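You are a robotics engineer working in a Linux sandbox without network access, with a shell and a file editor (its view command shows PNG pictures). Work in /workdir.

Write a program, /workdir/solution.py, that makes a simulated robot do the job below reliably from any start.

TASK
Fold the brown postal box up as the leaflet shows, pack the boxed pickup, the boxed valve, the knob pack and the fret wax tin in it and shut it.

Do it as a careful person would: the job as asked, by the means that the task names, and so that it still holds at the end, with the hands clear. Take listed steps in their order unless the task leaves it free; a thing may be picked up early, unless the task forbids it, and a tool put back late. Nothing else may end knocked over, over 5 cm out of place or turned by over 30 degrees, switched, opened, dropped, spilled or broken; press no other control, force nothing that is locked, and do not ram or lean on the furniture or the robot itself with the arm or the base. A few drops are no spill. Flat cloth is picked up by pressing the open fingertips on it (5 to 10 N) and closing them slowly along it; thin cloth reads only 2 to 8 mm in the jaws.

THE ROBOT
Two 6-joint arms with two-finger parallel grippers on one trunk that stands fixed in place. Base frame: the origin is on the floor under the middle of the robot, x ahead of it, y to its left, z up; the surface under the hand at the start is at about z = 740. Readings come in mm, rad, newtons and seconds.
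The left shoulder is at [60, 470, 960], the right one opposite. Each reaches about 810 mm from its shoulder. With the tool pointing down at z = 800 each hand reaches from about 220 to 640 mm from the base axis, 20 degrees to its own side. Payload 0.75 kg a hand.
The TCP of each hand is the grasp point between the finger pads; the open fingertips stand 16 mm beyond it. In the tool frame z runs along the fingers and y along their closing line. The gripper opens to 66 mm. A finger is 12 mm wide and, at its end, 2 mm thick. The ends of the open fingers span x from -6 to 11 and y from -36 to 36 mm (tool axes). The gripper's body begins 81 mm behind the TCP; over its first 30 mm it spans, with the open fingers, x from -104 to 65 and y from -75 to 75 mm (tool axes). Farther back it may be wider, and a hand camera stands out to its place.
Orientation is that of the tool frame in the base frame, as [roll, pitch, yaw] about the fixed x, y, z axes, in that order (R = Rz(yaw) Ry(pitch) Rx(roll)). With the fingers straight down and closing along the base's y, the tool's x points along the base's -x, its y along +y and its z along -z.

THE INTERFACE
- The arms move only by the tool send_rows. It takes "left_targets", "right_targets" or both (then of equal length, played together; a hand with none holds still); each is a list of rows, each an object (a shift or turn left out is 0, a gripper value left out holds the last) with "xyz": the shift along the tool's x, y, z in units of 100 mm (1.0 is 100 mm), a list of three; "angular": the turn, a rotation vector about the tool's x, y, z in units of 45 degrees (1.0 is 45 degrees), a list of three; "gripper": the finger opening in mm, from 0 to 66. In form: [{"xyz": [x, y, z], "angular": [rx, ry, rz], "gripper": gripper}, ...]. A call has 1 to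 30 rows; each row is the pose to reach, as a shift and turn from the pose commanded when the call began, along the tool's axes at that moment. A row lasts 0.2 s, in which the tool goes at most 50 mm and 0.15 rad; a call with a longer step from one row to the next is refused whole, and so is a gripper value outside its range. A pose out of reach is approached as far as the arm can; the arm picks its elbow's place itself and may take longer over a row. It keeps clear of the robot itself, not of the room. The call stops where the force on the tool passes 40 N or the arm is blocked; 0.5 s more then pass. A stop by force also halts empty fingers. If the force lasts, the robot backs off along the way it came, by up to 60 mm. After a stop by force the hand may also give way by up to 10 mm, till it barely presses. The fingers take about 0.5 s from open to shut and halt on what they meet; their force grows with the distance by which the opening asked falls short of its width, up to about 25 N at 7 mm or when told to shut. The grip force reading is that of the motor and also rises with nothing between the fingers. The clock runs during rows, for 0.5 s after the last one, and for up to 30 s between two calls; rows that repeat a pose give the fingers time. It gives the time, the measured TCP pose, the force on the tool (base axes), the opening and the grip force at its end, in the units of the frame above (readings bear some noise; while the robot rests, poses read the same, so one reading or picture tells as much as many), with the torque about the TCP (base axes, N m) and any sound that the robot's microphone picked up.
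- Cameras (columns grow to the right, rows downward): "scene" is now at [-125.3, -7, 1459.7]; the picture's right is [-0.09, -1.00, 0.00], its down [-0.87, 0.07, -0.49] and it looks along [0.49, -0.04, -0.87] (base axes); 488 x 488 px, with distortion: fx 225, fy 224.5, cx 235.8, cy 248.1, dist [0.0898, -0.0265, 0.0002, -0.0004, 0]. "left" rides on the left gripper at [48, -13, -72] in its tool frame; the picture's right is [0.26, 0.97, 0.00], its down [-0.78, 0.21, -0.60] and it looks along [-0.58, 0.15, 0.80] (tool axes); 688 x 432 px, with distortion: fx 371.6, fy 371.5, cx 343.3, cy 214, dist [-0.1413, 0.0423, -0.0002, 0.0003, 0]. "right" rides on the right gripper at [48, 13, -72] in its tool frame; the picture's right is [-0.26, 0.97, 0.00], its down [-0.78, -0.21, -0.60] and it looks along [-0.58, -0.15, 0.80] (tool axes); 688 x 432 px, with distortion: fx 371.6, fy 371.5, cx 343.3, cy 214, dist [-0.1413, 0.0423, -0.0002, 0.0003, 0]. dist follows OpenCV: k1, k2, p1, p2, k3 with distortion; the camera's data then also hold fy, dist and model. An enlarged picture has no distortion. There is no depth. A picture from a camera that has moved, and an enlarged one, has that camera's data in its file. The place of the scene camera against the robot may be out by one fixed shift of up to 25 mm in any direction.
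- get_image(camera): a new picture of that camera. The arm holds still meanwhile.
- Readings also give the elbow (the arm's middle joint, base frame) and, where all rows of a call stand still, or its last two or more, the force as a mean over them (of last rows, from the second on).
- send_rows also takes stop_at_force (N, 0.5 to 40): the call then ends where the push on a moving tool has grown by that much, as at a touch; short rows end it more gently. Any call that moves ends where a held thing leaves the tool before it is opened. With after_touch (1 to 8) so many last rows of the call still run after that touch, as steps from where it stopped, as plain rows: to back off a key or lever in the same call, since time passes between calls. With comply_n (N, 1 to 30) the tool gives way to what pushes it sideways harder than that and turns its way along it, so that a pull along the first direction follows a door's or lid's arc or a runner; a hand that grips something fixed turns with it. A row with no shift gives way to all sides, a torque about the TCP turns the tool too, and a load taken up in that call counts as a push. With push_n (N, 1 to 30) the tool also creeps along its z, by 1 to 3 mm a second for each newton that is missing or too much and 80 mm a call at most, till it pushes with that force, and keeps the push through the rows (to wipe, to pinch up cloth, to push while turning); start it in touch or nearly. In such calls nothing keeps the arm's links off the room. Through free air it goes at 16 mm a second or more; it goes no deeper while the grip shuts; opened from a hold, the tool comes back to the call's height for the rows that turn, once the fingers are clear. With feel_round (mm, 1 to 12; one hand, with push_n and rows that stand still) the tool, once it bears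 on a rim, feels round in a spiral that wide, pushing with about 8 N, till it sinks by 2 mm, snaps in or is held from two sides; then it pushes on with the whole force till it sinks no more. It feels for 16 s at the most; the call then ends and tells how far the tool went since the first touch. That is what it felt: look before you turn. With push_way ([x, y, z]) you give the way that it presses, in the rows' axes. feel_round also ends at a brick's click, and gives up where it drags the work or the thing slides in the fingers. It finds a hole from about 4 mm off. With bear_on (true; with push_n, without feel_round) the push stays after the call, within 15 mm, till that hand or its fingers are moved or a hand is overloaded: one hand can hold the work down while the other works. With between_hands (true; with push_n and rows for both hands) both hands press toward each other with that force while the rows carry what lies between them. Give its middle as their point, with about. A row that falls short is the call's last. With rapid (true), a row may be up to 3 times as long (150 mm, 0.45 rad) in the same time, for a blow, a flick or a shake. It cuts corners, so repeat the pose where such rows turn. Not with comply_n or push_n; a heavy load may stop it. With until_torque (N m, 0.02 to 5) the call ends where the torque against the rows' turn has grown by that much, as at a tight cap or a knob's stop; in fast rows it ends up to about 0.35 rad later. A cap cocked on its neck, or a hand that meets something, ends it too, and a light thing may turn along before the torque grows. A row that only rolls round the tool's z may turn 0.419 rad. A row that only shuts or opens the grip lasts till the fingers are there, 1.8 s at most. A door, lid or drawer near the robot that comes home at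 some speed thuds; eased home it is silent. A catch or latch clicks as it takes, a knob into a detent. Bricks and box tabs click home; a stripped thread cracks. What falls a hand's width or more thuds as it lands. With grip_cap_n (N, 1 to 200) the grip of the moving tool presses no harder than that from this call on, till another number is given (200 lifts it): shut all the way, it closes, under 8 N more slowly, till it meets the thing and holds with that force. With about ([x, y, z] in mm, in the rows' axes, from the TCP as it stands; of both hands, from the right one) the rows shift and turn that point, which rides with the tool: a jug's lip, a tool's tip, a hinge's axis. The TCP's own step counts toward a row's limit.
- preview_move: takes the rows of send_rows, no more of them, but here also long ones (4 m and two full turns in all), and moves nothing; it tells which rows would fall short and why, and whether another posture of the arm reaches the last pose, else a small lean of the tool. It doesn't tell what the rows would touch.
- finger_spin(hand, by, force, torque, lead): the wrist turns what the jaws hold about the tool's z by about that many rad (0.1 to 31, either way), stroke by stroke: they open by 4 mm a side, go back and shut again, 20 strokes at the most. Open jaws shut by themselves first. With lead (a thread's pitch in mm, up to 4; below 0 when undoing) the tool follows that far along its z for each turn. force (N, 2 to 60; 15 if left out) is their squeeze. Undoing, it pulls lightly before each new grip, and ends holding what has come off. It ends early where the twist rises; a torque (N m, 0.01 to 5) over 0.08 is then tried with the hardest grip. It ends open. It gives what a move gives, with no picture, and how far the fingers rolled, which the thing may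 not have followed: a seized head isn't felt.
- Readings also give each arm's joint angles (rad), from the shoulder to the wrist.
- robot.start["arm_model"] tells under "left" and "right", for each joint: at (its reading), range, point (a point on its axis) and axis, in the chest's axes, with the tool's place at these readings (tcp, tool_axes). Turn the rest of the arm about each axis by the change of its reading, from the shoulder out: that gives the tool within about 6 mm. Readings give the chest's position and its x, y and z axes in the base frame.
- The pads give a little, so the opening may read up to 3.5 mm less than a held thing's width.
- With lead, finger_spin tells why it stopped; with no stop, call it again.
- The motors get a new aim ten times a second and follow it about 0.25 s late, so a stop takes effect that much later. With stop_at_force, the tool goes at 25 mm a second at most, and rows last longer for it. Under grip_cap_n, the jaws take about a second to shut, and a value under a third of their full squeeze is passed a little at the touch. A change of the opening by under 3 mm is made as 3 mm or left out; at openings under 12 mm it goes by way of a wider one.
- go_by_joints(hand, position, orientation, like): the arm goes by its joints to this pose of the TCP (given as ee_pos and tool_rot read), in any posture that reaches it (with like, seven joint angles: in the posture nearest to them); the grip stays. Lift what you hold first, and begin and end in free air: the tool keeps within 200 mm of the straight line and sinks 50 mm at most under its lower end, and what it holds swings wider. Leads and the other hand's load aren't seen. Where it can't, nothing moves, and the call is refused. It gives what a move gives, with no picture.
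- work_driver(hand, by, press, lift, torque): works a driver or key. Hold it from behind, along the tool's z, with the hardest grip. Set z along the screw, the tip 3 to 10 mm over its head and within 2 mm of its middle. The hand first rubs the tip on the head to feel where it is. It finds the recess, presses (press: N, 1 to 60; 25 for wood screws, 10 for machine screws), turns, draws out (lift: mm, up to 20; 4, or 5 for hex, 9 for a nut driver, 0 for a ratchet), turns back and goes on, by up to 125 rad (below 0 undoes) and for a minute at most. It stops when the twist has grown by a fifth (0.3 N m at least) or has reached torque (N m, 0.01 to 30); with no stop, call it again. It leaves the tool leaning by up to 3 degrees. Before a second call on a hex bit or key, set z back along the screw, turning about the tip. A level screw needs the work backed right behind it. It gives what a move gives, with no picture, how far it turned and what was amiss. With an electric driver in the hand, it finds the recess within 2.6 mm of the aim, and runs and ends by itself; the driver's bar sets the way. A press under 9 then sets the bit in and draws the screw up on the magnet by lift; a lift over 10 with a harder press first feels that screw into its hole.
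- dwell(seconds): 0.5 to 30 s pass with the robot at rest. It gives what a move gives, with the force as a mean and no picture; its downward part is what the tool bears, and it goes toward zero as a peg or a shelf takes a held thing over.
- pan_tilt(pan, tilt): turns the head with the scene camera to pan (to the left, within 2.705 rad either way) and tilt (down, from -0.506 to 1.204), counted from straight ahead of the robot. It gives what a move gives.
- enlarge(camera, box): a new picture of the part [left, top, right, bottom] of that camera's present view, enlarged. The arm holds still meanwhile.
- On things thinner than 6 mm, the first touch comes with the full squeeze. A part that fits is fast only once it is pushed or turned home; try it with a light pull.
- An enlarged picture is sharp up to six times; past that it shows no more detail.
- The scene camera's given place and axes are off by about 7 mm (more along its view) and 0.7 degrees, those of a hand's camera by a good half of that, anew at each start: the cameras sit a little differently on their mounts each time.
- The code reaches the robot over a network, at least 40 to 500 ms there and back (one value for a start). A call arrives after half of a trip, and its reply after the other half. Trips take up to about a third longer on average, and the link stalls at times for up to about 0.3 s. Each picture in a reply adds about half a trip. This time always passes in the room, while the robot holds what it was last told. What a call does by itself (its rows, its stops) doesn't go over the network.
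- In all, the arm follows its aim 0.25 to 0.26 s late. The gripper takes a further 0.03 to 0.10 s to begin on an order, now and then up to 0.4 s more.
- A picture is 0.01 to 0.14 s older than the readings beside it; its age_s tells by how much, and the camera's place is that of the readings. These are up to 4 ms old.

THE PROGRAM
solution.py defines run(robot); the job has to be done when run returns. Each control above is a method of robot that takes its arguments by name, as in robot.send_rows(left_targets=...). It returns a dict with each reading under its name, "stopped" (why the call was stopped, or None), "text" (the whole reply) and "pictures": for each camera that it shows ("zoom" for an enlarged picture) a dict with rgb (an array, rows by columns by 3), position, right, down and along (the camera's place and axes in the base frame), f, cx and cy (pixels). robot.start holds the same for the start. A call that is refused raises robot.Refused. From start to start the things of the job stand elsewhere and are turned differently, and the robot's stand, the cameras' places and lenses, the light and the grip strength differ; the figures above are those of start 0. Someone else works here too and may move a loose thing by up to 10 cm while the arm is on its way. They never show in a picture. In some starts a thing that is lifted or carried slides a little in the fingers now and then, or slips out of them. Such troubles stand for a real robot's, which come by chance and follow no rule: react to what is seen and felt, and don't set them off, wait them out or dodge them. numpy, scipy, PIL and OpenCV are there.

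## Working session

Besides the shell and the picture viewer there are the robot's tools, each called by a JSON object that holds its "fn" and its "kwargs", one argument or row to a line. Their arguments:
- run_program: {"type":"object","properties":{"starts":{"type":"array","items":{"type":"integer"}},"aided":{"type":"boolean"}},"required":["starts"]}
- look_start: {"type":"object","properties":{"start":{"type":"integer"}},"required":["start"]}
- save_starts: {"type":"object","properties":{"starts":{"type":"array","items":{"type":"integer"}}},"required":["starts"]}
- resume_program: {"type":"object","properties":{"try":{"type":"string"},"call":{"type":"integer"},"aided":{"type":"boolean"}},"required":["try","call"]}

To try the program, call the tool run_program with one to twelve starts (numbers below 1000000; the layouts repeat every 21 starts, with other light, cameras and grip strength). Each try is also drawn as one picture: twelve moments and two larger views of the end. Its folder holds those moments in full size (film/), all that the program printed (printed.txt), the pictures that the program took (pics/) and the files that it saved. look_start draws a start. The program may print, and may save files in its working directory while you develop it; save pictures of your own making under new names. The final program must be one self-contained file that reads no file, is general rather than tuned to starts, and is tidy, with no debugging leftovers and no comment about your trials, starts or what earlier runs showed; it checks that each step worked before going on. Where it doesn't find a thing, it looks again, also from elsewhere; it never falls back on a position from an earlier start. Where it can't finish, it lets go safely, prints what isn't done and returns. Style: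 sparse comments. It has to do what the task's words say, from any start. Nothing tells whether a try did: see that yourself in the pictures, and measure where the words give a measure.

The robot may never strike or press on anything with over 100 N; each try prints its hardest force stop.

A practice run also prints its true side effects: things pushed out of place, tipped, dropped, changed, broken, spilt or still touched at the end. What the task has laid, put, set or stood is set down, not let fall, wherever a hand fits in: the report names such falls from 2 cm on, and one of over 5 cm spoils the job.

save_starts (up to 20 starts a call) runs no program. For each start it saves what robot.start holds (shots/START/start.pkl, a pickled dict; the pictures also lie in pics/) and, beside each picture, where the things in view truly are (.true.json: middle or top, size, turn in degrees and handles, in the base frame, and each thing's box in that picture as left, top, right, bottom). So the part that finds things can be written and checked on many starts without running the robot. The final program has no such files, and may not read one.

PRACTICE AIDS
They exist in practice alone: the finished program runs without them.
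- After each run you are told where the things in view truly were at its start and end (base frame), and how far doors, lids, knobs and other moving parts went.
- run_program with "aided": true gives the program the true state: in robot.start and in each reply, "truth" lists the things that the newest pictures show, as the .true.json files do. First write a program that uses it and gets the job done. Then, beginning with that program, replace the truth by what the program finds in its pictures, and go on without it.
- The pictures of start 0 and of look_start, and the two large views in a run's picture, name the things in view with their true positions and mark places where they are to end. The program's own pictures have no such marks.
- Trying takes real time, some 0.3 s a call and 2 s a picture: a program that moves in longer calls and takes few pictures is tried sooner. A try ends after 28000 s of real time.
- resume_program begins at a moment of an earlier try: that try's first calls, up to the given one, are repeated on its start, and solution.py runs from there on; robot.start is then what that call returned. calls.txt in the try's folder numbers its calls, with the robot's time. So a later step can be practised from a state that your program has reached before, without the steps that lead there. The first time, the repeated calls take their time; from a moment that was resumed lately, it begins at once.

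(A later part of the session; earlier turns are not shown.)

```bash
cd /workdir; cat src/p1_arm.py src/p2_things.py
```

```text
"""Fold the brown postal box as its leaflet shows, pack the four things into it and shut it.

The arms and the scene camera are first calibrated on the outline of the flat blank. One hand then
holds the blank down while the other folds, and each fold is measured before the next one begins.
Lengths are in mm, forces in N, angles of creases and of the hand in degrees.
"""
import copy
import re
from dataclasses import dataclass, field, replace
from functools import partial

import cv2
import numpy as np
from scipy.ndimage import map_coordinates
from scipy.spatial.transform import Rotation

HANDS = ('left', 'right')
TABLE = 740.0
UP = np.array([0.0, 0.0, 1.0])
DOWN = np.diag([-1.0, 1.0, -1.0])


class Failed(Exception):
    """A step did not work."""


def sind(a):
    return np.sin(np.radians(a))


def cosd(a):
    return np.cos(np.radians(a))


def unit(v):
    return v / np.linalg.norm(v, axis=-1, keepdims=True)


def rot(vector):
    return cv2.Rodrigues(np.array(vector, float))[0]


def turn_between(a, b):
    return Rotation.from_matrix(a.T @ b).as_rotvec()


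# ---------------------------------------------------------------- arms

JOINTS = [0, 1, 3, 4, 5, 6]
STIFFNESS = np.array([135.0, 300.0, 250.0, 60.0, 60.0, 14.0])
# Likely size of an arm's errors: joint zeros, shift and turn of its base, shift and turn of its camera.
ARM_ERRORS = np.repeat([0.03, 0.03, 6.0, 0.01, 4.0, 0.006], 3)


def joints(reply, hand):
    return np.array(reply[hand + '_joint angles'])[JOINTS]


@dataclass
class Pose:
    """The point `at` of the tool lies at `p` and pushes with `push`."""
    p: np.ndarray
    R: np.ndarray
    grip: float
    at: np.ndarray = (0.0, 0.0, 0.0)
    push: np.ndarray = (0.0, 0.0, 0.0)

    def __post_init__(self):
        self.p, self.at, self.push = (np.array(v, float) for v in (self.p, self.at, self.push))

    @property
    def tcp(self):
        return self.p - self.R @ self.at

    def but(self, shift=0.0, **changes):
        pose = replace(self, **changes)
        pose.p = pose.p + shift
        return pose

    def slack(self, shift=0.0, **changes):
        return self.but(shift, push=np.zeros(3), **changes)

    def toward(self, other, t):
        return Pose(self.p + (other.p - self.p) * t, self.R @ rot(turn_between(self.R, other.R) * t),
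                    self.grip + (other.grip - self.grip) * t, other.at, self.push + (other.push - self.push) * t)


class Chain:
    def __init__(self, model, chest, errors):
        points, tilt = np.array(model['point'])[JOINTS] + chest, rot(errors[9:12])
        shift = points[1] - tilt @ points[1] + errors[6:9]
        left, _, right = np.linalg.svd(np.array(model['tool_axes']).T)
        self.zero = np.array(model['at'])[JOINTS] - errors[:6]
        self.limits = np.array(model['range'])[JOINTS].T
        self.points = points @ tilt.T + shift
        self.axes = unit(np.array(model['axis'])[JOINTS]) @ tilt.T
        self.tcp = tilt @ (np.array(model['tcp']) + chest) + shift
        self.tool = tilt @ left @ right

    def links(self, q):
        R, t, points, axes = np.eye(3), np.zeros(3), [], []
        for axis, point, angle in zip(self.axes, self.points, q - self.zero):
            points.append(R @ point + t)
            axes.append(R @ axis)
            R = R @ rot(axis * angle)
            t = points[-1] - R @ point
        return R @ self.tcp + t, R @ self.tool, np.array(points), np.array(axes)

    def forward(self, q):
        return self.links(q)[:2]

    def jacobian(self, q):
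        p, R, points, axes = self.links(q)
        return p, R, np.hstack([np.cross(axes, p - points), axes]).T

    def inverse(self, p, R, q):
        weight = np.repeat([1.0, 200.0], 3)
        for _ in range(40):
            at, axes, J = self.jacobian(q)
            miss = np.r_[p - at, axes @ turn_between(axes, R)] * weight
            if miss @ miss < 1e-4:
                break
            J = J * weight[:, None]
            step = np.linalg.solve(J.T @ J + np.eye(6) * (1 + 0.02 * min(miss @ miss, 1e4)), J.T @ miss)
            q = np.clip(q + step * min(1, 0.5 / np.abs(step).max()), *self.limits)
        return q, np.linalg.norm(miss)


class Arm:
    """Turns true poses and pushes into commands, allowing for calibration, joint friction and softness."""

    def __init__(self, hand, start):
        self.hand, self.model, self.chest = hand, start['arm_model'][hand], np.array(start['chest position'])
        self.errors = np.zeros(len(ARM_ERRORS))
        self.read = self.true = Chain(self.model, self.chest, self.errors)
        self.q, self.lead = joints(start, hand), np.zeros(6)
        self.command = self.read.forward(self.q)
        self.pose = Pose(*self.command, 66.0)

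    def calibrate(self, errors):
        self.errors, self.true = errors, Chain(self.model, self.chest, errors)
        self.pose = Pose(*self.true.forward(self.q), self.pose.grip)

    def friction_band(self, q):
        p, _, points, axes = self.read.links(q)

        def lever(joint, point):
            return np.cross(point - points[joint], -UP) @ axes[joint] / 1000

        palm = (points[4] + p) / 2
        sag = np.array([0, 0, 0, -0.06 * lever(3, palm), -0.045 * lever(4, palm), 0])
        shoulder = 0.0205 + 0.07 * lever(1, points[2]) + 0.013 * lever(1, points[4])
        return sag - [0.0037, shoulder, 0.0137, 0.002, 0.0036, 0.006], sag + [0.0027, -0.0012, 0.001, 0.005, 0.0043, 0.003]

    def aim(self, pose):
        q, miss = self.true.inverse(pose.tcp, pose.R, self.q)
        if miss > 3:
            raise Failed(f'the {self.hand} hand cannot reach {pose.p.round()}')
        self.lead = np.clip(self.lead + 8 * (q - self.q), *self.friction_band(q))
        self.q, self.pose = q, pose
        torque = self.true.jacobian(q)[2].T @ np.r_[pose.push, np.cross(pose.R @ pose.at, pose.push)] / 1000
        return Pose(*self.read.forward(q + self.lead + torque / STIFFNESS), pose.grip)

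    def posture(self, pose):
        """Joint angles that reach a pose with the elbow up and the wrist unflipped, and the miss that remains."""
        way = pose.tcp - 200 * pose.R[:, 2] - self.true.points[1]
        waist = np.arctan2(way[1], way[0]) * np.sign(self.true.axes[0, 2])
        found = [self.true.inverse(pose.tcp, pose.R, np.array([waist, 0.5, 1.3, 0, 1.2, roll])) for roll in (0, 1.6, -1.6)]
        return min(found, key=lambda f: f[1] + abs(f[0][3]) + 5 * (f[0][4] < 0))

    def camera(self, given, q):
        (read_p, read_R), (p, R) = self.read.forward(q), self.true.forward(q)
        eye = p + R @ (read_R.T @ (given[0] - read_p) + self.errors[12:15])
        return eye, given[1] @ (R @ rot(self.errors[15:]) @ read_R.T).T


class Rig:
    def __init__(self, robot):
        self.robot, self.last, self.heard = robot, robot.start, []
        self.arms = {hand: Arm(hand, robot.start) for hand in HANDS}
        self.scene, self.scene_errors = None, np.zeros(6)

    def call(self, name, **arguments):
        try:
            reply = getattr(self.robot, name)(**arguments)
        except self.robot.Refused as refusal:
            raise Failed(f'{name} was refused: {refusal}') from refusal
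        if 'left_ee_pos' in reply:
            self.last = reply
        self.heard += re.findall('click|thud', ''.join(re.findall('heard:.*', reply['text'])))
        return reply

    def pose(self, hand):
        return self.arms[hand].pose

    def tip(self, hand):
        """Where the point of the tool that was last steered has got to."""
        p, R = self.arms[hand].true.forward(joints(self.last, hand))
        return p + R @ self.pose(hand).at

    def opening(self, hand):
        return self.last[hand + '_grip_width']

    def wait(self, seconds):
        self.call('dwell', seconds=seconds)

    def anchor(self, hand, p, R):
        """Command a pose outright: rows count from the commanded pose, which is unknown at first and after a stop."""
        self.call('go_by_joints', hand=hand, position=p.tolist(), like=list(self.last[hand + '_joint angles']),
                  orientation=Rotation.from_matrix(R).as_euler('xyz').tolist())
        self.arms[hand].command = p, R

    def settle(self, hand):
        arm = self.arms[hand]
        arm.q = joints(self.last, hand)
        arm.pose = arm.pose.slack(p=self.tip(hand), R=arm.true.forward(arm.q)[1])
        arm.lead = np.clip(arm.read.inverse(*arm.command, arm.q)[0] - arm.q, *arm.friction_band(arm.q))

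    def plan(self, ways, step, turn):
        rows = {hand: [Pose(*self.arms[hand].command, self.pose(hand).grip)] for hand in ways}
        for i in range(max(map(len, ways.values()))):
            legs = {}
            for hand, way in ways.items():
                now, goal = self.pose(hand), way[min(i, len(way) - 1)]
                legs[hand] = now.but(p=now.tcp + now.R @ goal.at, at=goal.at), goal
            for t in self.fractions(legs.values(), step, turn):
                hops = {hand: (rows[hand][-1], self.arms[hand].aim(a.toward(b, t))) for hand, (a, b) in legs.items()}
                for u in self.fractions(hops.values(), 48, 0.145):
                    for hand, (a, b) in hops.items():
                        rows[hand].append(a.toward(b, u))
        return {hand: row[1:] for hand, row in rows.items()}

    @staticmethod
    def fractions(legs, step, turn):
        count = max(max(1, np.linalg.norm(b.p - a.p) / step, np.linalg.norm(turn_between(a.R, b.R)) / turn,
                        np.linalg.norm(b.push - a.push) / 6) for a, b in legs)
        return np.linspace(0, 1, int(np.ceil(count - 1e-6)) + 1)[1:]

    def move(self, ways, step=25.0, turn=0.1, hold=0, **options):
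        """Take each hand in `ways` through its pose or list of poses, in rows of at most `step` mm and `turn` rad."""
        before = copy.deepcopy(self.arms)
        try:
            rows = self.plan({hand: way if isinstance(way, list) else [way] for hand, way in ways.items()}, step, turn)
        except Failed:
            self.arms = before
            raise
        rows = {hand: row + row[-1:] * hold for hand, row in rows.items()}
        while any(rows.values()):
            targets = {}
            for hand, row in rows.items():
                p, R = self.arms[hand].command
                targets[hand + '_targets'] = [
                    {'xyz': (R.T @ (pose.p - p) / 100).tolist(), 'gripper': float(np.clip(pose.grip, 0, 66)),
                     'angular': (turn_between(R, pose.R) / (np.pi / 4)).tolist()} for pose in row[:30]]
            reply = self.call('send_rows', **targets, **options)
            trouble = reply['stopped'] or ''.join(re.findall('.*out of reach.*', reply['text']))
            slipped = re.search(r'row (\d+).*held thing left', trouble)
            if trouble and not slipped:
                self.regain()
                raise Failed(trouble)
            played = int(slipped[1]) if slipped else 30
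            for hand, row in rows.items():
                self.arms[hand].command, rows[hand] = (row[:played][-1].p, row[:played][-1].R), row[played:]
            for hand in HANDS if slipped else ():
                self.anchor(hand, *self.arms[hand].command)

    def regain(self):
        for hand, arm in self.arms.items():
            p, R = arm.read.forward(joints(self.last, hand))
            self.anchor(hand, p + 8 * UP, R)
            self.settle(hand)

    def transit(self, goals, **options):
        """Swing to far poses by the joints, without dipping on the way."""
        ends, ways = {}, {}
        for hand, goal in goals.items():
            ends[hand], miss = self.arms[hand].posture(goal)
            if miss > 2:
                raise Failed(f'the {hand} hand cannot reach {goal.p.round()}')
        count = max(int(np.abs(q - self.arms[hand].q).max() / 0.07) + 2 for hand, q in ends.items())
        for hand, goal in goals.items():
            arm = self.arms[hand]
            way = [Pose(*arm.true.forward(q), goal.grip) for q in np.linspace(arm.q, ends[hand], count)]
            heights = np.linspace(way[0].p[2], way[-1].p[2], count)
            ways[hand] = [pose.but(max(0, z - pose.p[2]) * UP) for pose, z in zip(way, heights)][1:-1] + [goal]
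        self.move(ways, step=36, turn=0.125, **options)

    def look(self, hand):
        view = View(self.call('get_image', camera=hand)['pictures'][hand], joints(self.last, hand))
        view.camera = self.arms[hand].camera(view.given, view.q)
        return view

    def overlook(self, points):
        """An enlarged scene picture that takes in these points."""
        pixels = self.scene.project(points, corrected(self.scene.given, self.scene_errors))
        middle, half = (pixels.min(0) + pixels.max(0)) / 2, np.ptp(pixels, axis=0).max() / 2
        size = np.array(self.scene.labels.shape[::-1])
        half = np.clip(half, size.min() / 12, size.min() / 2)
        middle = np.clip(middle, half, size - half)
        box = np.r_[middle - half, middle + half].round().astype(int).tolist()
        view = View(self.call('enlarge', camera='scene', box=box)['pictures']['zoom'])
        view.camera = corrected(view.given, self.scene_errors)
        return view


# ---------------------------------------------------------------- things

CARD = 2.9
RIM_STEP = 3.0
SIDE, EAR, FRONT, ROLL, BACK, LID, FLAP = 96.6, 78.2, 81.6, 134.4, 81.7, 134.7, 287.5


@dataclass
class Part:
    """A slab with a convex outline. It lies `way` from the point `crease` of the fold that joins it to `parent`."""
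    outline: list
    thick: float = CARD
    parent: object = None
    crease: tuple = (0, 0)
    way: tuple = (0, 1)

    def __post_init__(self):
        flat = np.c_[self.outline, np.zeros(len(self.outline))]
        self.corners, self.middle = np.vstack([flat, flat + self.thick * UP]), flat.mean(0) + self.thick / 2 * UP
        rim = []
        for a, b in zip(flat, np.roll(flat, -1, 0)):
            length, along = np.linalg.norm(b - a), unit(b - a)
            out = np.cross(along, UP) * np.sign(np.cross(along, UP) @ (a - self.middle))
            rim += [(a + along * s + self.thick / 2 * UP, along, out) for s in np.arange(2.5, length - 2, RIM_STEP)]
        self.rim = np.array(rim).transpose(1, 0, 2)


def blank():
    """The panels in box axes: X across, away from the robot, Y toward the lid, Z up."""
    def whole(*half):
        return list(half) + [(-x, y) for x, y in half[::-1]]

    parts = {
        'base': Part(whole((SIDE, -FRONT), (SIDE, BACK))),
        'front': Part(whole((98, -FRONT), (98, -ROLL)), CARD, 'base', (0, -FRONT), (0, -1)),
        'top': Part(whole((94.5, -ROLL), (94.2, -141.4)), CARD, 'front', (0, -ROLL), (0, -1)),
        'inner': Part(whole((94.2, -141.4), (91.7, -193.4), (72, -193.4), (70, -196.3), (38, -196.3), (36, -193.4)),
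                      CARD, 'top', (0, -141.4), (0, -1)),
        'back': Part(whole((99.3, BACK), (99.3, LID)), CARD, 'base', (0, BACK)),
        'lid': Part(whole((92.4, LID), (92.4, FLAP)), CARD, 'back', (0, LID)),
        'flap': Part(whole((87, FLAP), (75, 332.1)), CARD, 'lid', (0, FLAP))}
    side = np.array([(SIDE, -EAR), (149.7, -EAR), (149.7, EAR), (SIDE, EAR)])
    ear = np.array([(99.3, EAR), (148, EAR), (148, 118), (137, 138.3), (99.3, 138.3)])
    wing = np.array([(92.4, 140.6), (100.3, 141.9), (109.6, 148.2), (118.9, 158.3), (127.9, 172.5), (136.6, 189.7),
                     (136.6, 263.2), (92.4, 280.4)])
    for sx in (-1, 1):
        parts['side', sx] = Part(side * (sx, 1), CARD, 'base', (sx * SIDE, 0), (sx, 0))
        parts['wing', sx] = Part(wing * (sx, 1), CARD, 'lid', (sx * 91.8, 0), (sx, 0))
        for sy in (-1, 1):
            parts['ear', sx, sy] = Part(ear * (sx, sy), CARD, ('side', sx), (0, sy * EAR), (0, sy))
    return parts


@dataclass
class Thing:
    name: str
    parts: dict
    tints: tuple
    grounds: tuple
    xy: np.ndarray = (450.0, 0.0)
    yaw: float = 0.0
    angles: dict = field(default_factory=dict)

    def __post_init__(self):
        self.xy = np.array(self.xy, float)
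        self.origin, self.R = np.r_[self.xy, TABLE], rot(self.yaw * UP)
        self.R[:, 0] *= np.sign(self.R[0, 0])

    def but(self, angles=None, **changes):
        return replace(self, angles={**self.angles, **(angles or {})}, **changes)

    def p(self, x, y, z):
        return self.origin + self.d(x, y, z)

    def d(self, x, y, z):
        return self.R @ np.array([x, y, z], float)

    def local(self, p):
        return (p - self.origin) @ self.R

    def placed(self):
        """For each part, the turn and shift from its flat place in the thing's axes to the base frame."""
        places = {None: (self.R, self.origin)}
        for name, part in self.parts.items():
            (R, t), (u, v), crease = places[part.parent], part.way, np.r_[part.crease, CARD / 2]
            fold = rot(np.radians(self.angles.get(name, 0)) * np.array([v, -u, 0]))
            places[name] = R @ fold, t + R @ (crease - fold @ crease)
        return {name: places[name] for name in self.parts}

    def corners(self):
        return [self.parts[name].corners @ R.T + t for name, (R, t) in self.placed().items()]


class Item(Thing):
    @property
    def size(self):
        return np.ptp(self.parts['body'].corners, axis=0)

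    @property
    def is_round(self):
        return len(self.parts['body'].outline) > 4


class Box(Thing):
    @property
    def hands(self):
        """The hand at the front wall's end and the hand at the lid's end."""
        return ('right', 'left') if np.cos(self.yaw) > 0 else ('left', 'right')

    def spot(self, panel, angles, x, y, z=CARD / 2):
        R, t = self.but(angles).placed()[panel]
        return R @ np.array([x, y, z], float) + t

    def carried(self, pose, other, turning):
        """The pose that is to the other box what this pose is to this one."""
        return pose.but(p=other.p(*self.local(pose.p)), R=other.R @ self.R.T @ pose.R if turning else pose.R)

    def tool(self, spin, lean, tilt=0):
        """The hand's camera side bears `spin` from +Y toward +X; the wrist leans to it and tilts to the next quarter."""
        M = self.R @ rot([0, 0, -np.radians(spin)]) @ rot([0, np.radians(tilt), 0]) @ rot([-np.radians(lean), 0, 0])
        return tool_axes(-M[:, 2], M[:, 1])


def tool_axes(z, x):
    return np.column_stack([x, np.cross(z, x), z])


def block(length, width, height):
    return {'body': Part(np.array([(1, 1), (-1, 1), (-1, -1), (1, -1)]) * (length / 2, width / 2), height)}


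def disc(width, height):
    return {'body': Part([(width / 2 * cosd(a), width / 2 * sind(a)) for a in range(0, 360, 15)], height)}
```

```bash
cd /workdir; cat src/p3_see.py src/dbg0.py src/dbg1.py
```

```text
# ---------------------------------------------------------------- sight

MAT, BROWN, GREY, YELLOW, ORANGE, TEAL, WHITE, DARK, UNSEEN = range(9)
# Red and green less blue, as parts of the three colours' sum.
TINTS = np.array([(-0.145, -0.065), (0.155, 0.09), (0, 0.01), (0.4, 0.32), (0.42, 0.16), (-0.15, 0.025)], np.float32)
CELL = 2.0
GRID = np.stack(np.meshgrid(np.arange(100, 950, CELL), np.arange(-720, 720, CELL), [TABLE]), -1)[:, :, 0]
SCENE_ERRORS = np.repeat([20.0, 0.015], 3)


def corrected(camera, errors):
    return camera[0] + errors[:3], camera[1] @ rot(errors[3:]).T


def sample(image, pixels, outside):
    index = np.moveaxis(pixels[..., ::-1], -1, 0)
    return map_coordinates(image, index, order=int(image.dtype == np.float32), cval=outside)


def cells(points):
    return (points[..., :2] - GRID[0, 0, :2]) / CELL


def cast(points, eye):
    """Where the lines of sight through these points meet the table."""
    return eye + (points - eye) * (eye[2] - TABLE) / np.maximum(eye[2] - points[..., 2:], 10)


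def raster(solids):
    image = np.zeros(GRID.shape[:2], np.uint8)
    for points in solids:
        cv2.fillConvexPoly(image, cv2.convexHull((cells(points) * 16).astype(np.int32)), 1, shift=4)
    return image


def shadow(thing, eye):
    return raster([cast(corners, eye) for corners in thing.corners()])


class View:
    """A picture sorted into colours. A camera is its place and a matrix with the rows right, down and along."""

    def __init__(self, picture, q=None):
        self.picture, self.q, self.f = picture, q, picture['f']
        self.camera = self.given = np.array(picture['position']), np.array([picture[k] for k in ('right', 'down', 'along')])
        rgb = cv2.GaussianBlur(picture['rgb'].astype(np.float32), (0, 0), 0.8)
        light = rgb.sum(-1)
        self.tint = (rgb[..., :2] - rgb[..., 2:]) / (light[..., None] + 30)
        blue = (self.tint[..., 0] < -0.09) & (self.tint[..., 1] < -0.03) & (light > 120)
        mat_light = 250
        if blue.sum() > 2000:
            self.tint -= 0.6 * (np.median(self.tint[blue], 0) - TINTS[MAT])
            mat_light = np.median(light[blue])
        self.labels = ((self.tint[..., None, :] - TINTS) ** 2).sum(-1).argmin(-1).astype(np.uint8)
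        self.labels[(self.labels == GREY) & (light > 1.35 * mat_light)] = WHITE
        self.labels[light < 0.3 * mat_light] = DARK

    def project(self, points, camera):
        seen, lens = (points - camera[0]) @ camera[1].T, self.picture
        x, y = np.moveaxis(seen[..., :2] / np.maximum(seen[..., 2:], 1), -1, 0)
        k1, k2, p1, p2, k3 = lens.get('dist', np.zeros(5))
        r2 = np.minimum(x * x + y * y, 2.5)
        k = 1 + r2 * (k1 + r2 * (k2 + r2 * k3))
        x, y = x * k + 2 * p1 * x * y + p2 * (r2 + 2 * x * x), y * k + p1 * (r2 + 2 * y * y) + 2 * p2 * x * y
        pixels = np.stack([self.f * x + lens['cx'], lens.get('fy', self.f) * y + lens['cy']], -1)
        return np.where(seen[..., 2:] > 20, pixels, -1e3)

    def flat(self):
        """The colours as a map of the table."""
        return sample(self.labels, self.project(GRID, self.camera), UNSEEN)

    def evidence(self, thing, doubtful=0.0):
        """A map with 1 for the thing's colour, -1 for the ground's and `doubtful` for what may hide either."""
        worth = np.full(UNSEEN + 1, doubtful, np.float32)
        worth[list(thing.grounds)], worth[thing.tints[0]], worth[UNSEEN] = -1, 1, 0
        return worth[self.flat()]


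def search(view, thing, turns, within):
    """A score of up to 2, and the thing turned and moved to where its shape best covers its colour amid the ground's."""
    evidence, best = view.evidence(thing), (-np.inf, thing)
    for turn in turns:
        turned = thing.but(yaw=thing.yaw + np.radians(turn))
        inside = shadow(turned, view.camera[0])
        if not inside.any():
            continue
        around = cv2.dilate(inside, np.ones((15, 15), np.uint8)) - cv2.dilate(inside, np.ones((3, 3), np.uint8))
        x, y, w, h = cv2.boundingRect(inside + around)
        pattern = (inside / inside.sum() - around / around.sum())[y:y + h, x:x + w].astype(np.float32)
        corner = np.maximum(np.array([x, y]) - int(within / CELL), 0)
        part = evidence[corner[1]:y + h + int(within / CELL), corner[0]:x + w + int(within / CELL)]
        _, score, _, at = cv2.minMaxLoc(cv2.matchTemplate(part, pattern, cv2.TM_CCORR))
        if score > best[0]:
            best = score, turned.but(xy=thing.xy + (corner + at - (x, y)) * CELL)
    return best


def outline(thing, eye):
    """Points of the thing's outline as seen from the eye: part, place on it, place, direction and outward normal."""
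    found = []
    for index, (name, (R, t)) in enumerate(thing.placed().items()):
        part = thing.parts[name]
        (points, along, out), local_eye = part.rim, (eye - t) @ R
        sight = points - local_eye
        points = points - np.outer(np.sign(sight[:, 2] * (sight * out).sum(1)), UP * part.thick / 2)
        normal = unit(np.cross(points - local_eye, along))
        normal *= np.sign(((points - part.middle) * normal).sum(1, keepdims=True))
        found.append((np.full(len(points), index), points, points @ R.T + t, along @ R.T, normal @ R.T))
    found = [np.concatenate(column) for column in zip(*found)]
    bare = sample(shadow(thing, eye), cells(cast(found[2] + 3.5 * found[4], eye)), 1) == 0
    return [column[bare] for column in found]


def edges(view, camera, thing, reach):
    """Pair outline points with colour edges up to `reach` pixels off; an edge is given as its plane of sight."""
    eye, axes = camera
    index, local, points, along, normal = outline(thing, eye)
    pixel = normal * np.linalg.norm(points - eye, axis=1, keepdims=True) / view.f
    offsets = np.arange(-reach - 4, reach + 4.1, 0.5)
    pixels = view.project(points[:, None] + pixel[:, None] * offsets[:, None], camera)
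    labels = sample(view.labels, pixels, UNSEEN)
    tint = np.stack([sample(view.tint[..., i], pixels, 0) for i in (0, 1)], -1)
    change = np.maximum(((tint[:, 7:-9] - tint[:, 9:-7]) * unit(tint[:, :-16] - tint[:, 16:] + 1e-6)).sum(-1), 0)
    offsets = offsets[8:-8]
    fitting = np.isin(labels[:, :-16], thing.tints) & np.isin(labels[:, 16:], thing.grounds)
    merit = change * fitting / (1 + (offsets / reach) ** 2)
    near = np.clip(merit.argmax(1)[:, None] + np.arange(-4, 5), 0, len(offsets) - 1)
    weight = np.take_along_axis(change, near, 1) ** 2 + 1e-12
    seen = points + pixel * ((weight * offsets[near]).sum(1) / weight.sum(1))[:, None]
    good = merit.max(1) > 0.008
    return index[good], local[good], view.f * unit(np.cross(seen - eye, along))[good] @ axes.T


def adjust(model, views, spread, reaches, x=None):
    """Fit x, where model(x) gives a thing and the views' cameras, to the edges. Gives x, its deviation and the misses."""
    def misses(x):
        thing, cameras = model(x)
        R, t = map(np.array, zip(*thing.placed().values()))
        sights = [(np.einsum('nij,nj->ni', R[index], local) + t[index] - eye) @ axes.T
                  for (index, local, _), (eye, axes) in zip(pairs, cameras)]
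        return np.concatenate([(unit(sight) * pair[2]).sum(1) for sight, pair in zip(sights, pairs)])

    x = np.zeros(len(spread)) if x is None else x
    for reach in reaches:
        thing, cameras = model(x)
        pairs = [edges(view, camera, thing, reach) for view, camera in zip(views, cameras)]
        miss, scale = misses(x), max(0.6, reach / 5)
        J = np.stack([(misses(x + step) - miss) / step.sum() for step in np.diag(spread * 1e-3)], 1)
        step = np.zeros(len(x))
        for _ in range(8):
            weight = 1 / (1 + ((miss + J @ step) / scale) ** 2) ** 1.5 / scale ** 2 / 6
            H = J.T @ (J * weight[:, None]) + np.diag(spread ** -2.0)
            step = -np.linalg.solve(H, J.T @ (weight * miss) + x / spread ** 2)
        x = x + step
    return x, np.sqrt(np.diag(np.linalg.inv(H))), np.abs(misses(x))


def fit(views, thing, creases=(), reaches=(12, 8, 5, 3, 3)):
    """The thing as seen with these creases free, and the deviation of its place."""
    def model(x):
        angles = {crease: thing.angles.get(crease, 0) + turn for crease, turn in zip(creases, x[3:])}
        return thing.but(angles, xy=thing.xy + x[:2], yaw=thing.yaw + x[2]), [view.camera for view in views]

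    x, deviation, _ = adjust(model, views, np.r_[10, 10, 0.1, [6] * len(creases)], reaches)
    return model(x)[0], deviation[:2].max()


def best_angle(views, box, crease, angles):
    """The angle of a crease at which the box covers most card and least mat; in doubt, the one expected."""
    maps = [(view.evidence(box, -0.3), view.camera[0]) for view in views]

    def cover(angle):
        folded = box.but({crease: angle})
        covered = sum((evidence * shadow(folded, eye)).sum() for evidence, eye in maps)
        return covered - abs(angle - box.angles.get(crease, 0))

    return max([box.angles.get(crease, 0), *angles], key=cover)


def calibrate(rig, box, scene, views):
    """Fit the errors of the scene camera and both arms to pictures of the flat blank; gives the blank and the fit's share."""
    def model(x):
        rig.scene_errors = x[3:9]
        for arm, errors in zip(rig.arms.values(), x[9:].reshape(2, -1)):
            arm.calibrate(errors)
        cameras = [rig.arms[hand].camera(view.given, view.q) for hand, view in used]
        return box.but(xy=box.xy + x[:2], yaw=box.yaw + x[2]), [corrected(scene.given, x[3:9])] + cameras

    spread, x = np.r_[50, 50, 0.1, SCENE_ERRORS, ARM_ERRORS, ARM_ERRORS], None
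    for count, reaches in ((1, (90, 70, 50, 35, 25)), (3, (50, 35, 25, 15, 10)), (None, (30, 20, 12, 8, 5, 4, 3))):
        used = [(hand, view) for hand in HANDS for view in views[hand][:count]]
        x, _, miss = adjust(model, [scene] + [view for _, view in used], spread, reaches, x)
    return model(x)[0], np.mean(miss < 1)

SHORT={'left side':'Ls','right side':'Rs','left front ear':'Lfe','right front ear':'Rfe','left back ear':'Lbe','right back ear':'Rbe','front wall':'fw','wall top':'wt','inner wall':'iw','back wall':'bw','lid':'lid','left lid wing':'Lw','right lid wing':'Rw','lid flap':'fl'}
def truth(r): return {t['name'].replace('brown postal box ',''):t for t in r.get('truth',[])}
def true_box(th):
    b=th['brown postal box']; loc={'left side':(-96.6,0),'right side':(96.6,0),'front wall':(0,-81.6),'back wall':(0,81.7)}
    if all(abs(th[k]['now'])<2 for k in('back wall','lid') if k in th): loc.update({'lid':(0,134.7),'lid flap':(0,287.5),'left lid wing':(-91.8,211.4),'right lid wing':(91.8,211.4)})
    A=np.array([(0,0)]+[v for k,v in loc.items() if k in th]); Z=np.array([b['centre'][:2]]+[th[k]['pivot'][:2] for k in loc if k in th])
    a,z=(A-A.mean(0))@[1,1j],(Z-Z.mean(0))@[1,1j]; yaw=np.angle((z*a.conj()).sum()) if len(A)>1 else np.radians(b['yaw']); s=1 if np.cos(yaw)>0 else -1
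    names={'front wall':'front','wall top':'top','inner wall':'inner','back wall':'back','lid':'lid','lid flap':'flap'}
    for n,sx in (('left',-s),('right',s)): names.update({n+' side':('side',sx),n+' lid wing':('wing',sx),n+' front ear':('ear',sx,-1),n+' back ear':('ear',sx,1)})
    return Box('box',blank(),(BROWN,),(MAT,),Z.mean(0)-rot([0,0,yaw])[:2,:2]@A.mean(0),yaw,{v:th[k]['now'] for k,v in names.items() if k in th})
def nm(k): return k if isinstance(k,str) else k[0][0]+''.join('-+'[s>0] for s in k[1:])
# ---- debug layer
import sys,pickle,lzma,base64,time,traceback
np.set_printoptions(precision=1,suppress=True,linewidth=190)
class D: n=0; log=open('log.txt','w'); snaps={}; pics=0; T={}
def say(*a):
    print(D.n,*a,file=D.log); D.log.flush()
def where(depth=2,k=2):
    f=sys._getframe(depth); names=[]
    while f and len(names)<k and f.f_code.co_name not in('<module>','attempt','run'):
        if f.f_code.co_name[0] not in '_<': names.append(f'{f.f_code.co_name}:{f.f_lineno}')
        f=f.f_back
    return '<'.join(names)
def _call(s,name,f=Rig.call,**kw):
    try: r=f(s,name,**kw)
    except Failed as e: say('REFUSED',name,e); raise
    D.n+=1
    if name in('get_image','enlarge'): D.T=truth(r)
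    if r.get('stopped'): say('STOPPED',r['stopped'],where(2,4))
    h=re.findall('heard:.*',r['text'])
    if h: say('HEARD',h,where(2,4))
    return r
Rig.call=_call
def _move(s,ways,f=Rig.move,**kw):
    f(s,ways,**kw); o=[]
    for h in ways:
        e=(s.tip(h)-s.pose(h).p)@s.box.R
        if s.pose(h).p[2]<TABLE+200 or np.linalg.norm(e)>6: o.append(f"{h[0]} {s.box.local(s.pose(h).p).round()} e{e} g{s.opening(h):.1f}/{s.pose(h).grip:.0f} F{(np.array(s.last[h+'_ft_force'])@s.box.R).round()}")
    if o: say('  m',where(),*o)
Rig.move=_move
def angs(a,o=None): return ' '.join(f"{nm(k)}={v:.0f}"+(f"({o[k]:.0f})" if o and k in o and abs(o[k]-v)>1.5 else '') for k,v in a.items() if k not in D.job.locked)
_fit=fit
def fit(views,*a,**k): D.views=views; return _fit(views,*a,**k)
def _see(s,expected=None,doubts=None,hand=None,f=Bench.see_box):
    b0=s.box.but(expected); b=f(s,expected,doubts,hand); t=true_box(D.T) if 'brown postal box' in D.T else None
    if doubts and t:
        st=lambda b:(b.xy,b.yaw,dict(b.angles))
        pickle.dump(dict(where=where(2,3),before=st(b0),after=st(b),true=st(t),doubts=doubts,locked=s.locked,
            views=[(cv2.imencode('.png',v.picture['rgb'])[1],{k:x for k,x in v.picture.items() if k!='rgb'},v.camera) for v in D.views]),open(f'see_{D.n:03d}.pkl','wb'))
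    extra={k:v for k,v in t.angles.items() if k not in b.angles and abs(v)>4} if t else {}
    say('SEE',where(),b.xy,f'{np.degrees(b.yaw):.1f}',f'err{b.xy-t.xy} {np.degrees((b.yaw-t.yaw+np.pi)%(2*np.pi)-np.pi):.1f}' if t else '',angs(b.angles,t.angles if t else None),('| '+angs(extra)) if extra else '')
    return b
Bench.see_box=_see
def _find(s,view,name,within=900,f=Packer.find):
    i=f(s,view,name,within); t=D.T.get(name)
    say('FIND',where(),name,None if i is None else f'{i.xy} {np.degrees(i.yaw)%180:.0f}',f"true {np.array(t['centre'])} {t['yaw']%180:.0f}" if t else '')
    return i
Packer.find=_find
def _probe(s):
    s.overlook(np.vstack(s.box.corners())); t=true_box(D.T); say('PROBE',where(),' '.join(f'{nm(k)}={v:.1f}' for k,v in t.angles.items() if abs(v)>2),[(round(s.last[h+'_grasp_force'],1),round(s.opening(h),1)) for h in HANDS])
Bench.probe=_probe
def dump(j):
    return dict(n=D.n,arms={h:(a.errors,a.q,a.lead,a.command,vars(a.pose)) for h,a in j.arms.items()},model=j.arms['left'].model,models={h:a.model for h,a in j.arms.items()},chest=j.arms['left'].chest,
        se=j.scene_errors,box=(j.box.xy,j.box.yaw,dict(j.box.angles)),items={n:(i.xy,i.yaw) for n,i in j.items.items()},packed=list(j.packed),locked=j.locked,pinned=j.pinned,
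        head=None if j.headroom is None else np.minimum(j.headroom,60).astype(np.uint8),mat=j.mat,scene=j.scene and {k:v for k,v in j.scene.picture.items() if k!='rgb'},
        extra={k:copy.deepcopy(v) for k,v in vars(j).items() if k not in('robot','last','arms','scene','scene_errors','box','items','packed','locked','pinned','headroom','mat')})
def load(robot,s):
    robot.start.setdefault('arm_model',s['models']); robot.start.setdefault('chest position',s['chest'])
    j=Job(robot); D.n=s['n']
    for h,(e,q,lead,cmd,pose) in s['arms'].items():
        a=j.arms[h]; a.calibrate(e); a.q,a.lead,a.command,a.pose=q,lead,cmd,Pose(**pose)
    j.scene_errors=s['se']; j.box=j.box.but(s['box'][2],xy=s['box'][0],yaw=s['box'][1]); j.items={n:j.items[n].but(xy=v[0],yaw=v[1]) for n,v in s['items'].items()}
    j.packed,j.locked,j.pinned,j.mat=s['packed'],s['locked'],s['pinned'],s['mat']; j.headroom=s['head'].astype(np.float32)
    j.scene=View(dict(s['scene'],rgb=np.zeros((488,488,3),np.uint8))); vars(j).update(s['extra']); return j
def run(robot):
    j=D.job=load(robot,pickle.loads(lzma.decompress(base64.b64decode(RES)))) if RES else Job(robot); steps=j.steps()
    for k,(name,step) in enumerate(steps):
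        if k<FIRST: continue
        D.snaps[k]=lzma.compress(pickle.dumps(dump(j))); pickle.dump(D.snaps,open('snaps.pkl','wb'))
        if k>LAST: break
        say('==== STEP',k,name,f"t={j.last['t']:.0f} cpu={time.process_time():.0f}")
        def logged(step=step):
            try: step()
            except Failed as e: say('FAILED',e,'|',' '.join(f'{x.name}:{x.lineno}' for x in traceback.extract_tb(e.__traceback__)[1:] if x.name[0]!='_')); raise
        if not j.attempt(name,logged): print('GAVE UP at',k,name); break
    else: print('ALL DONE')
    say('END',f"t={j.last['t']:.0f}")
    if LAST<18 or TRIES_END: j.overlook(np.vstack(j.box.corners())+0); say('truth',angs(true_box(D.T).angles) if 'brown postal box' in D.T else '')
```

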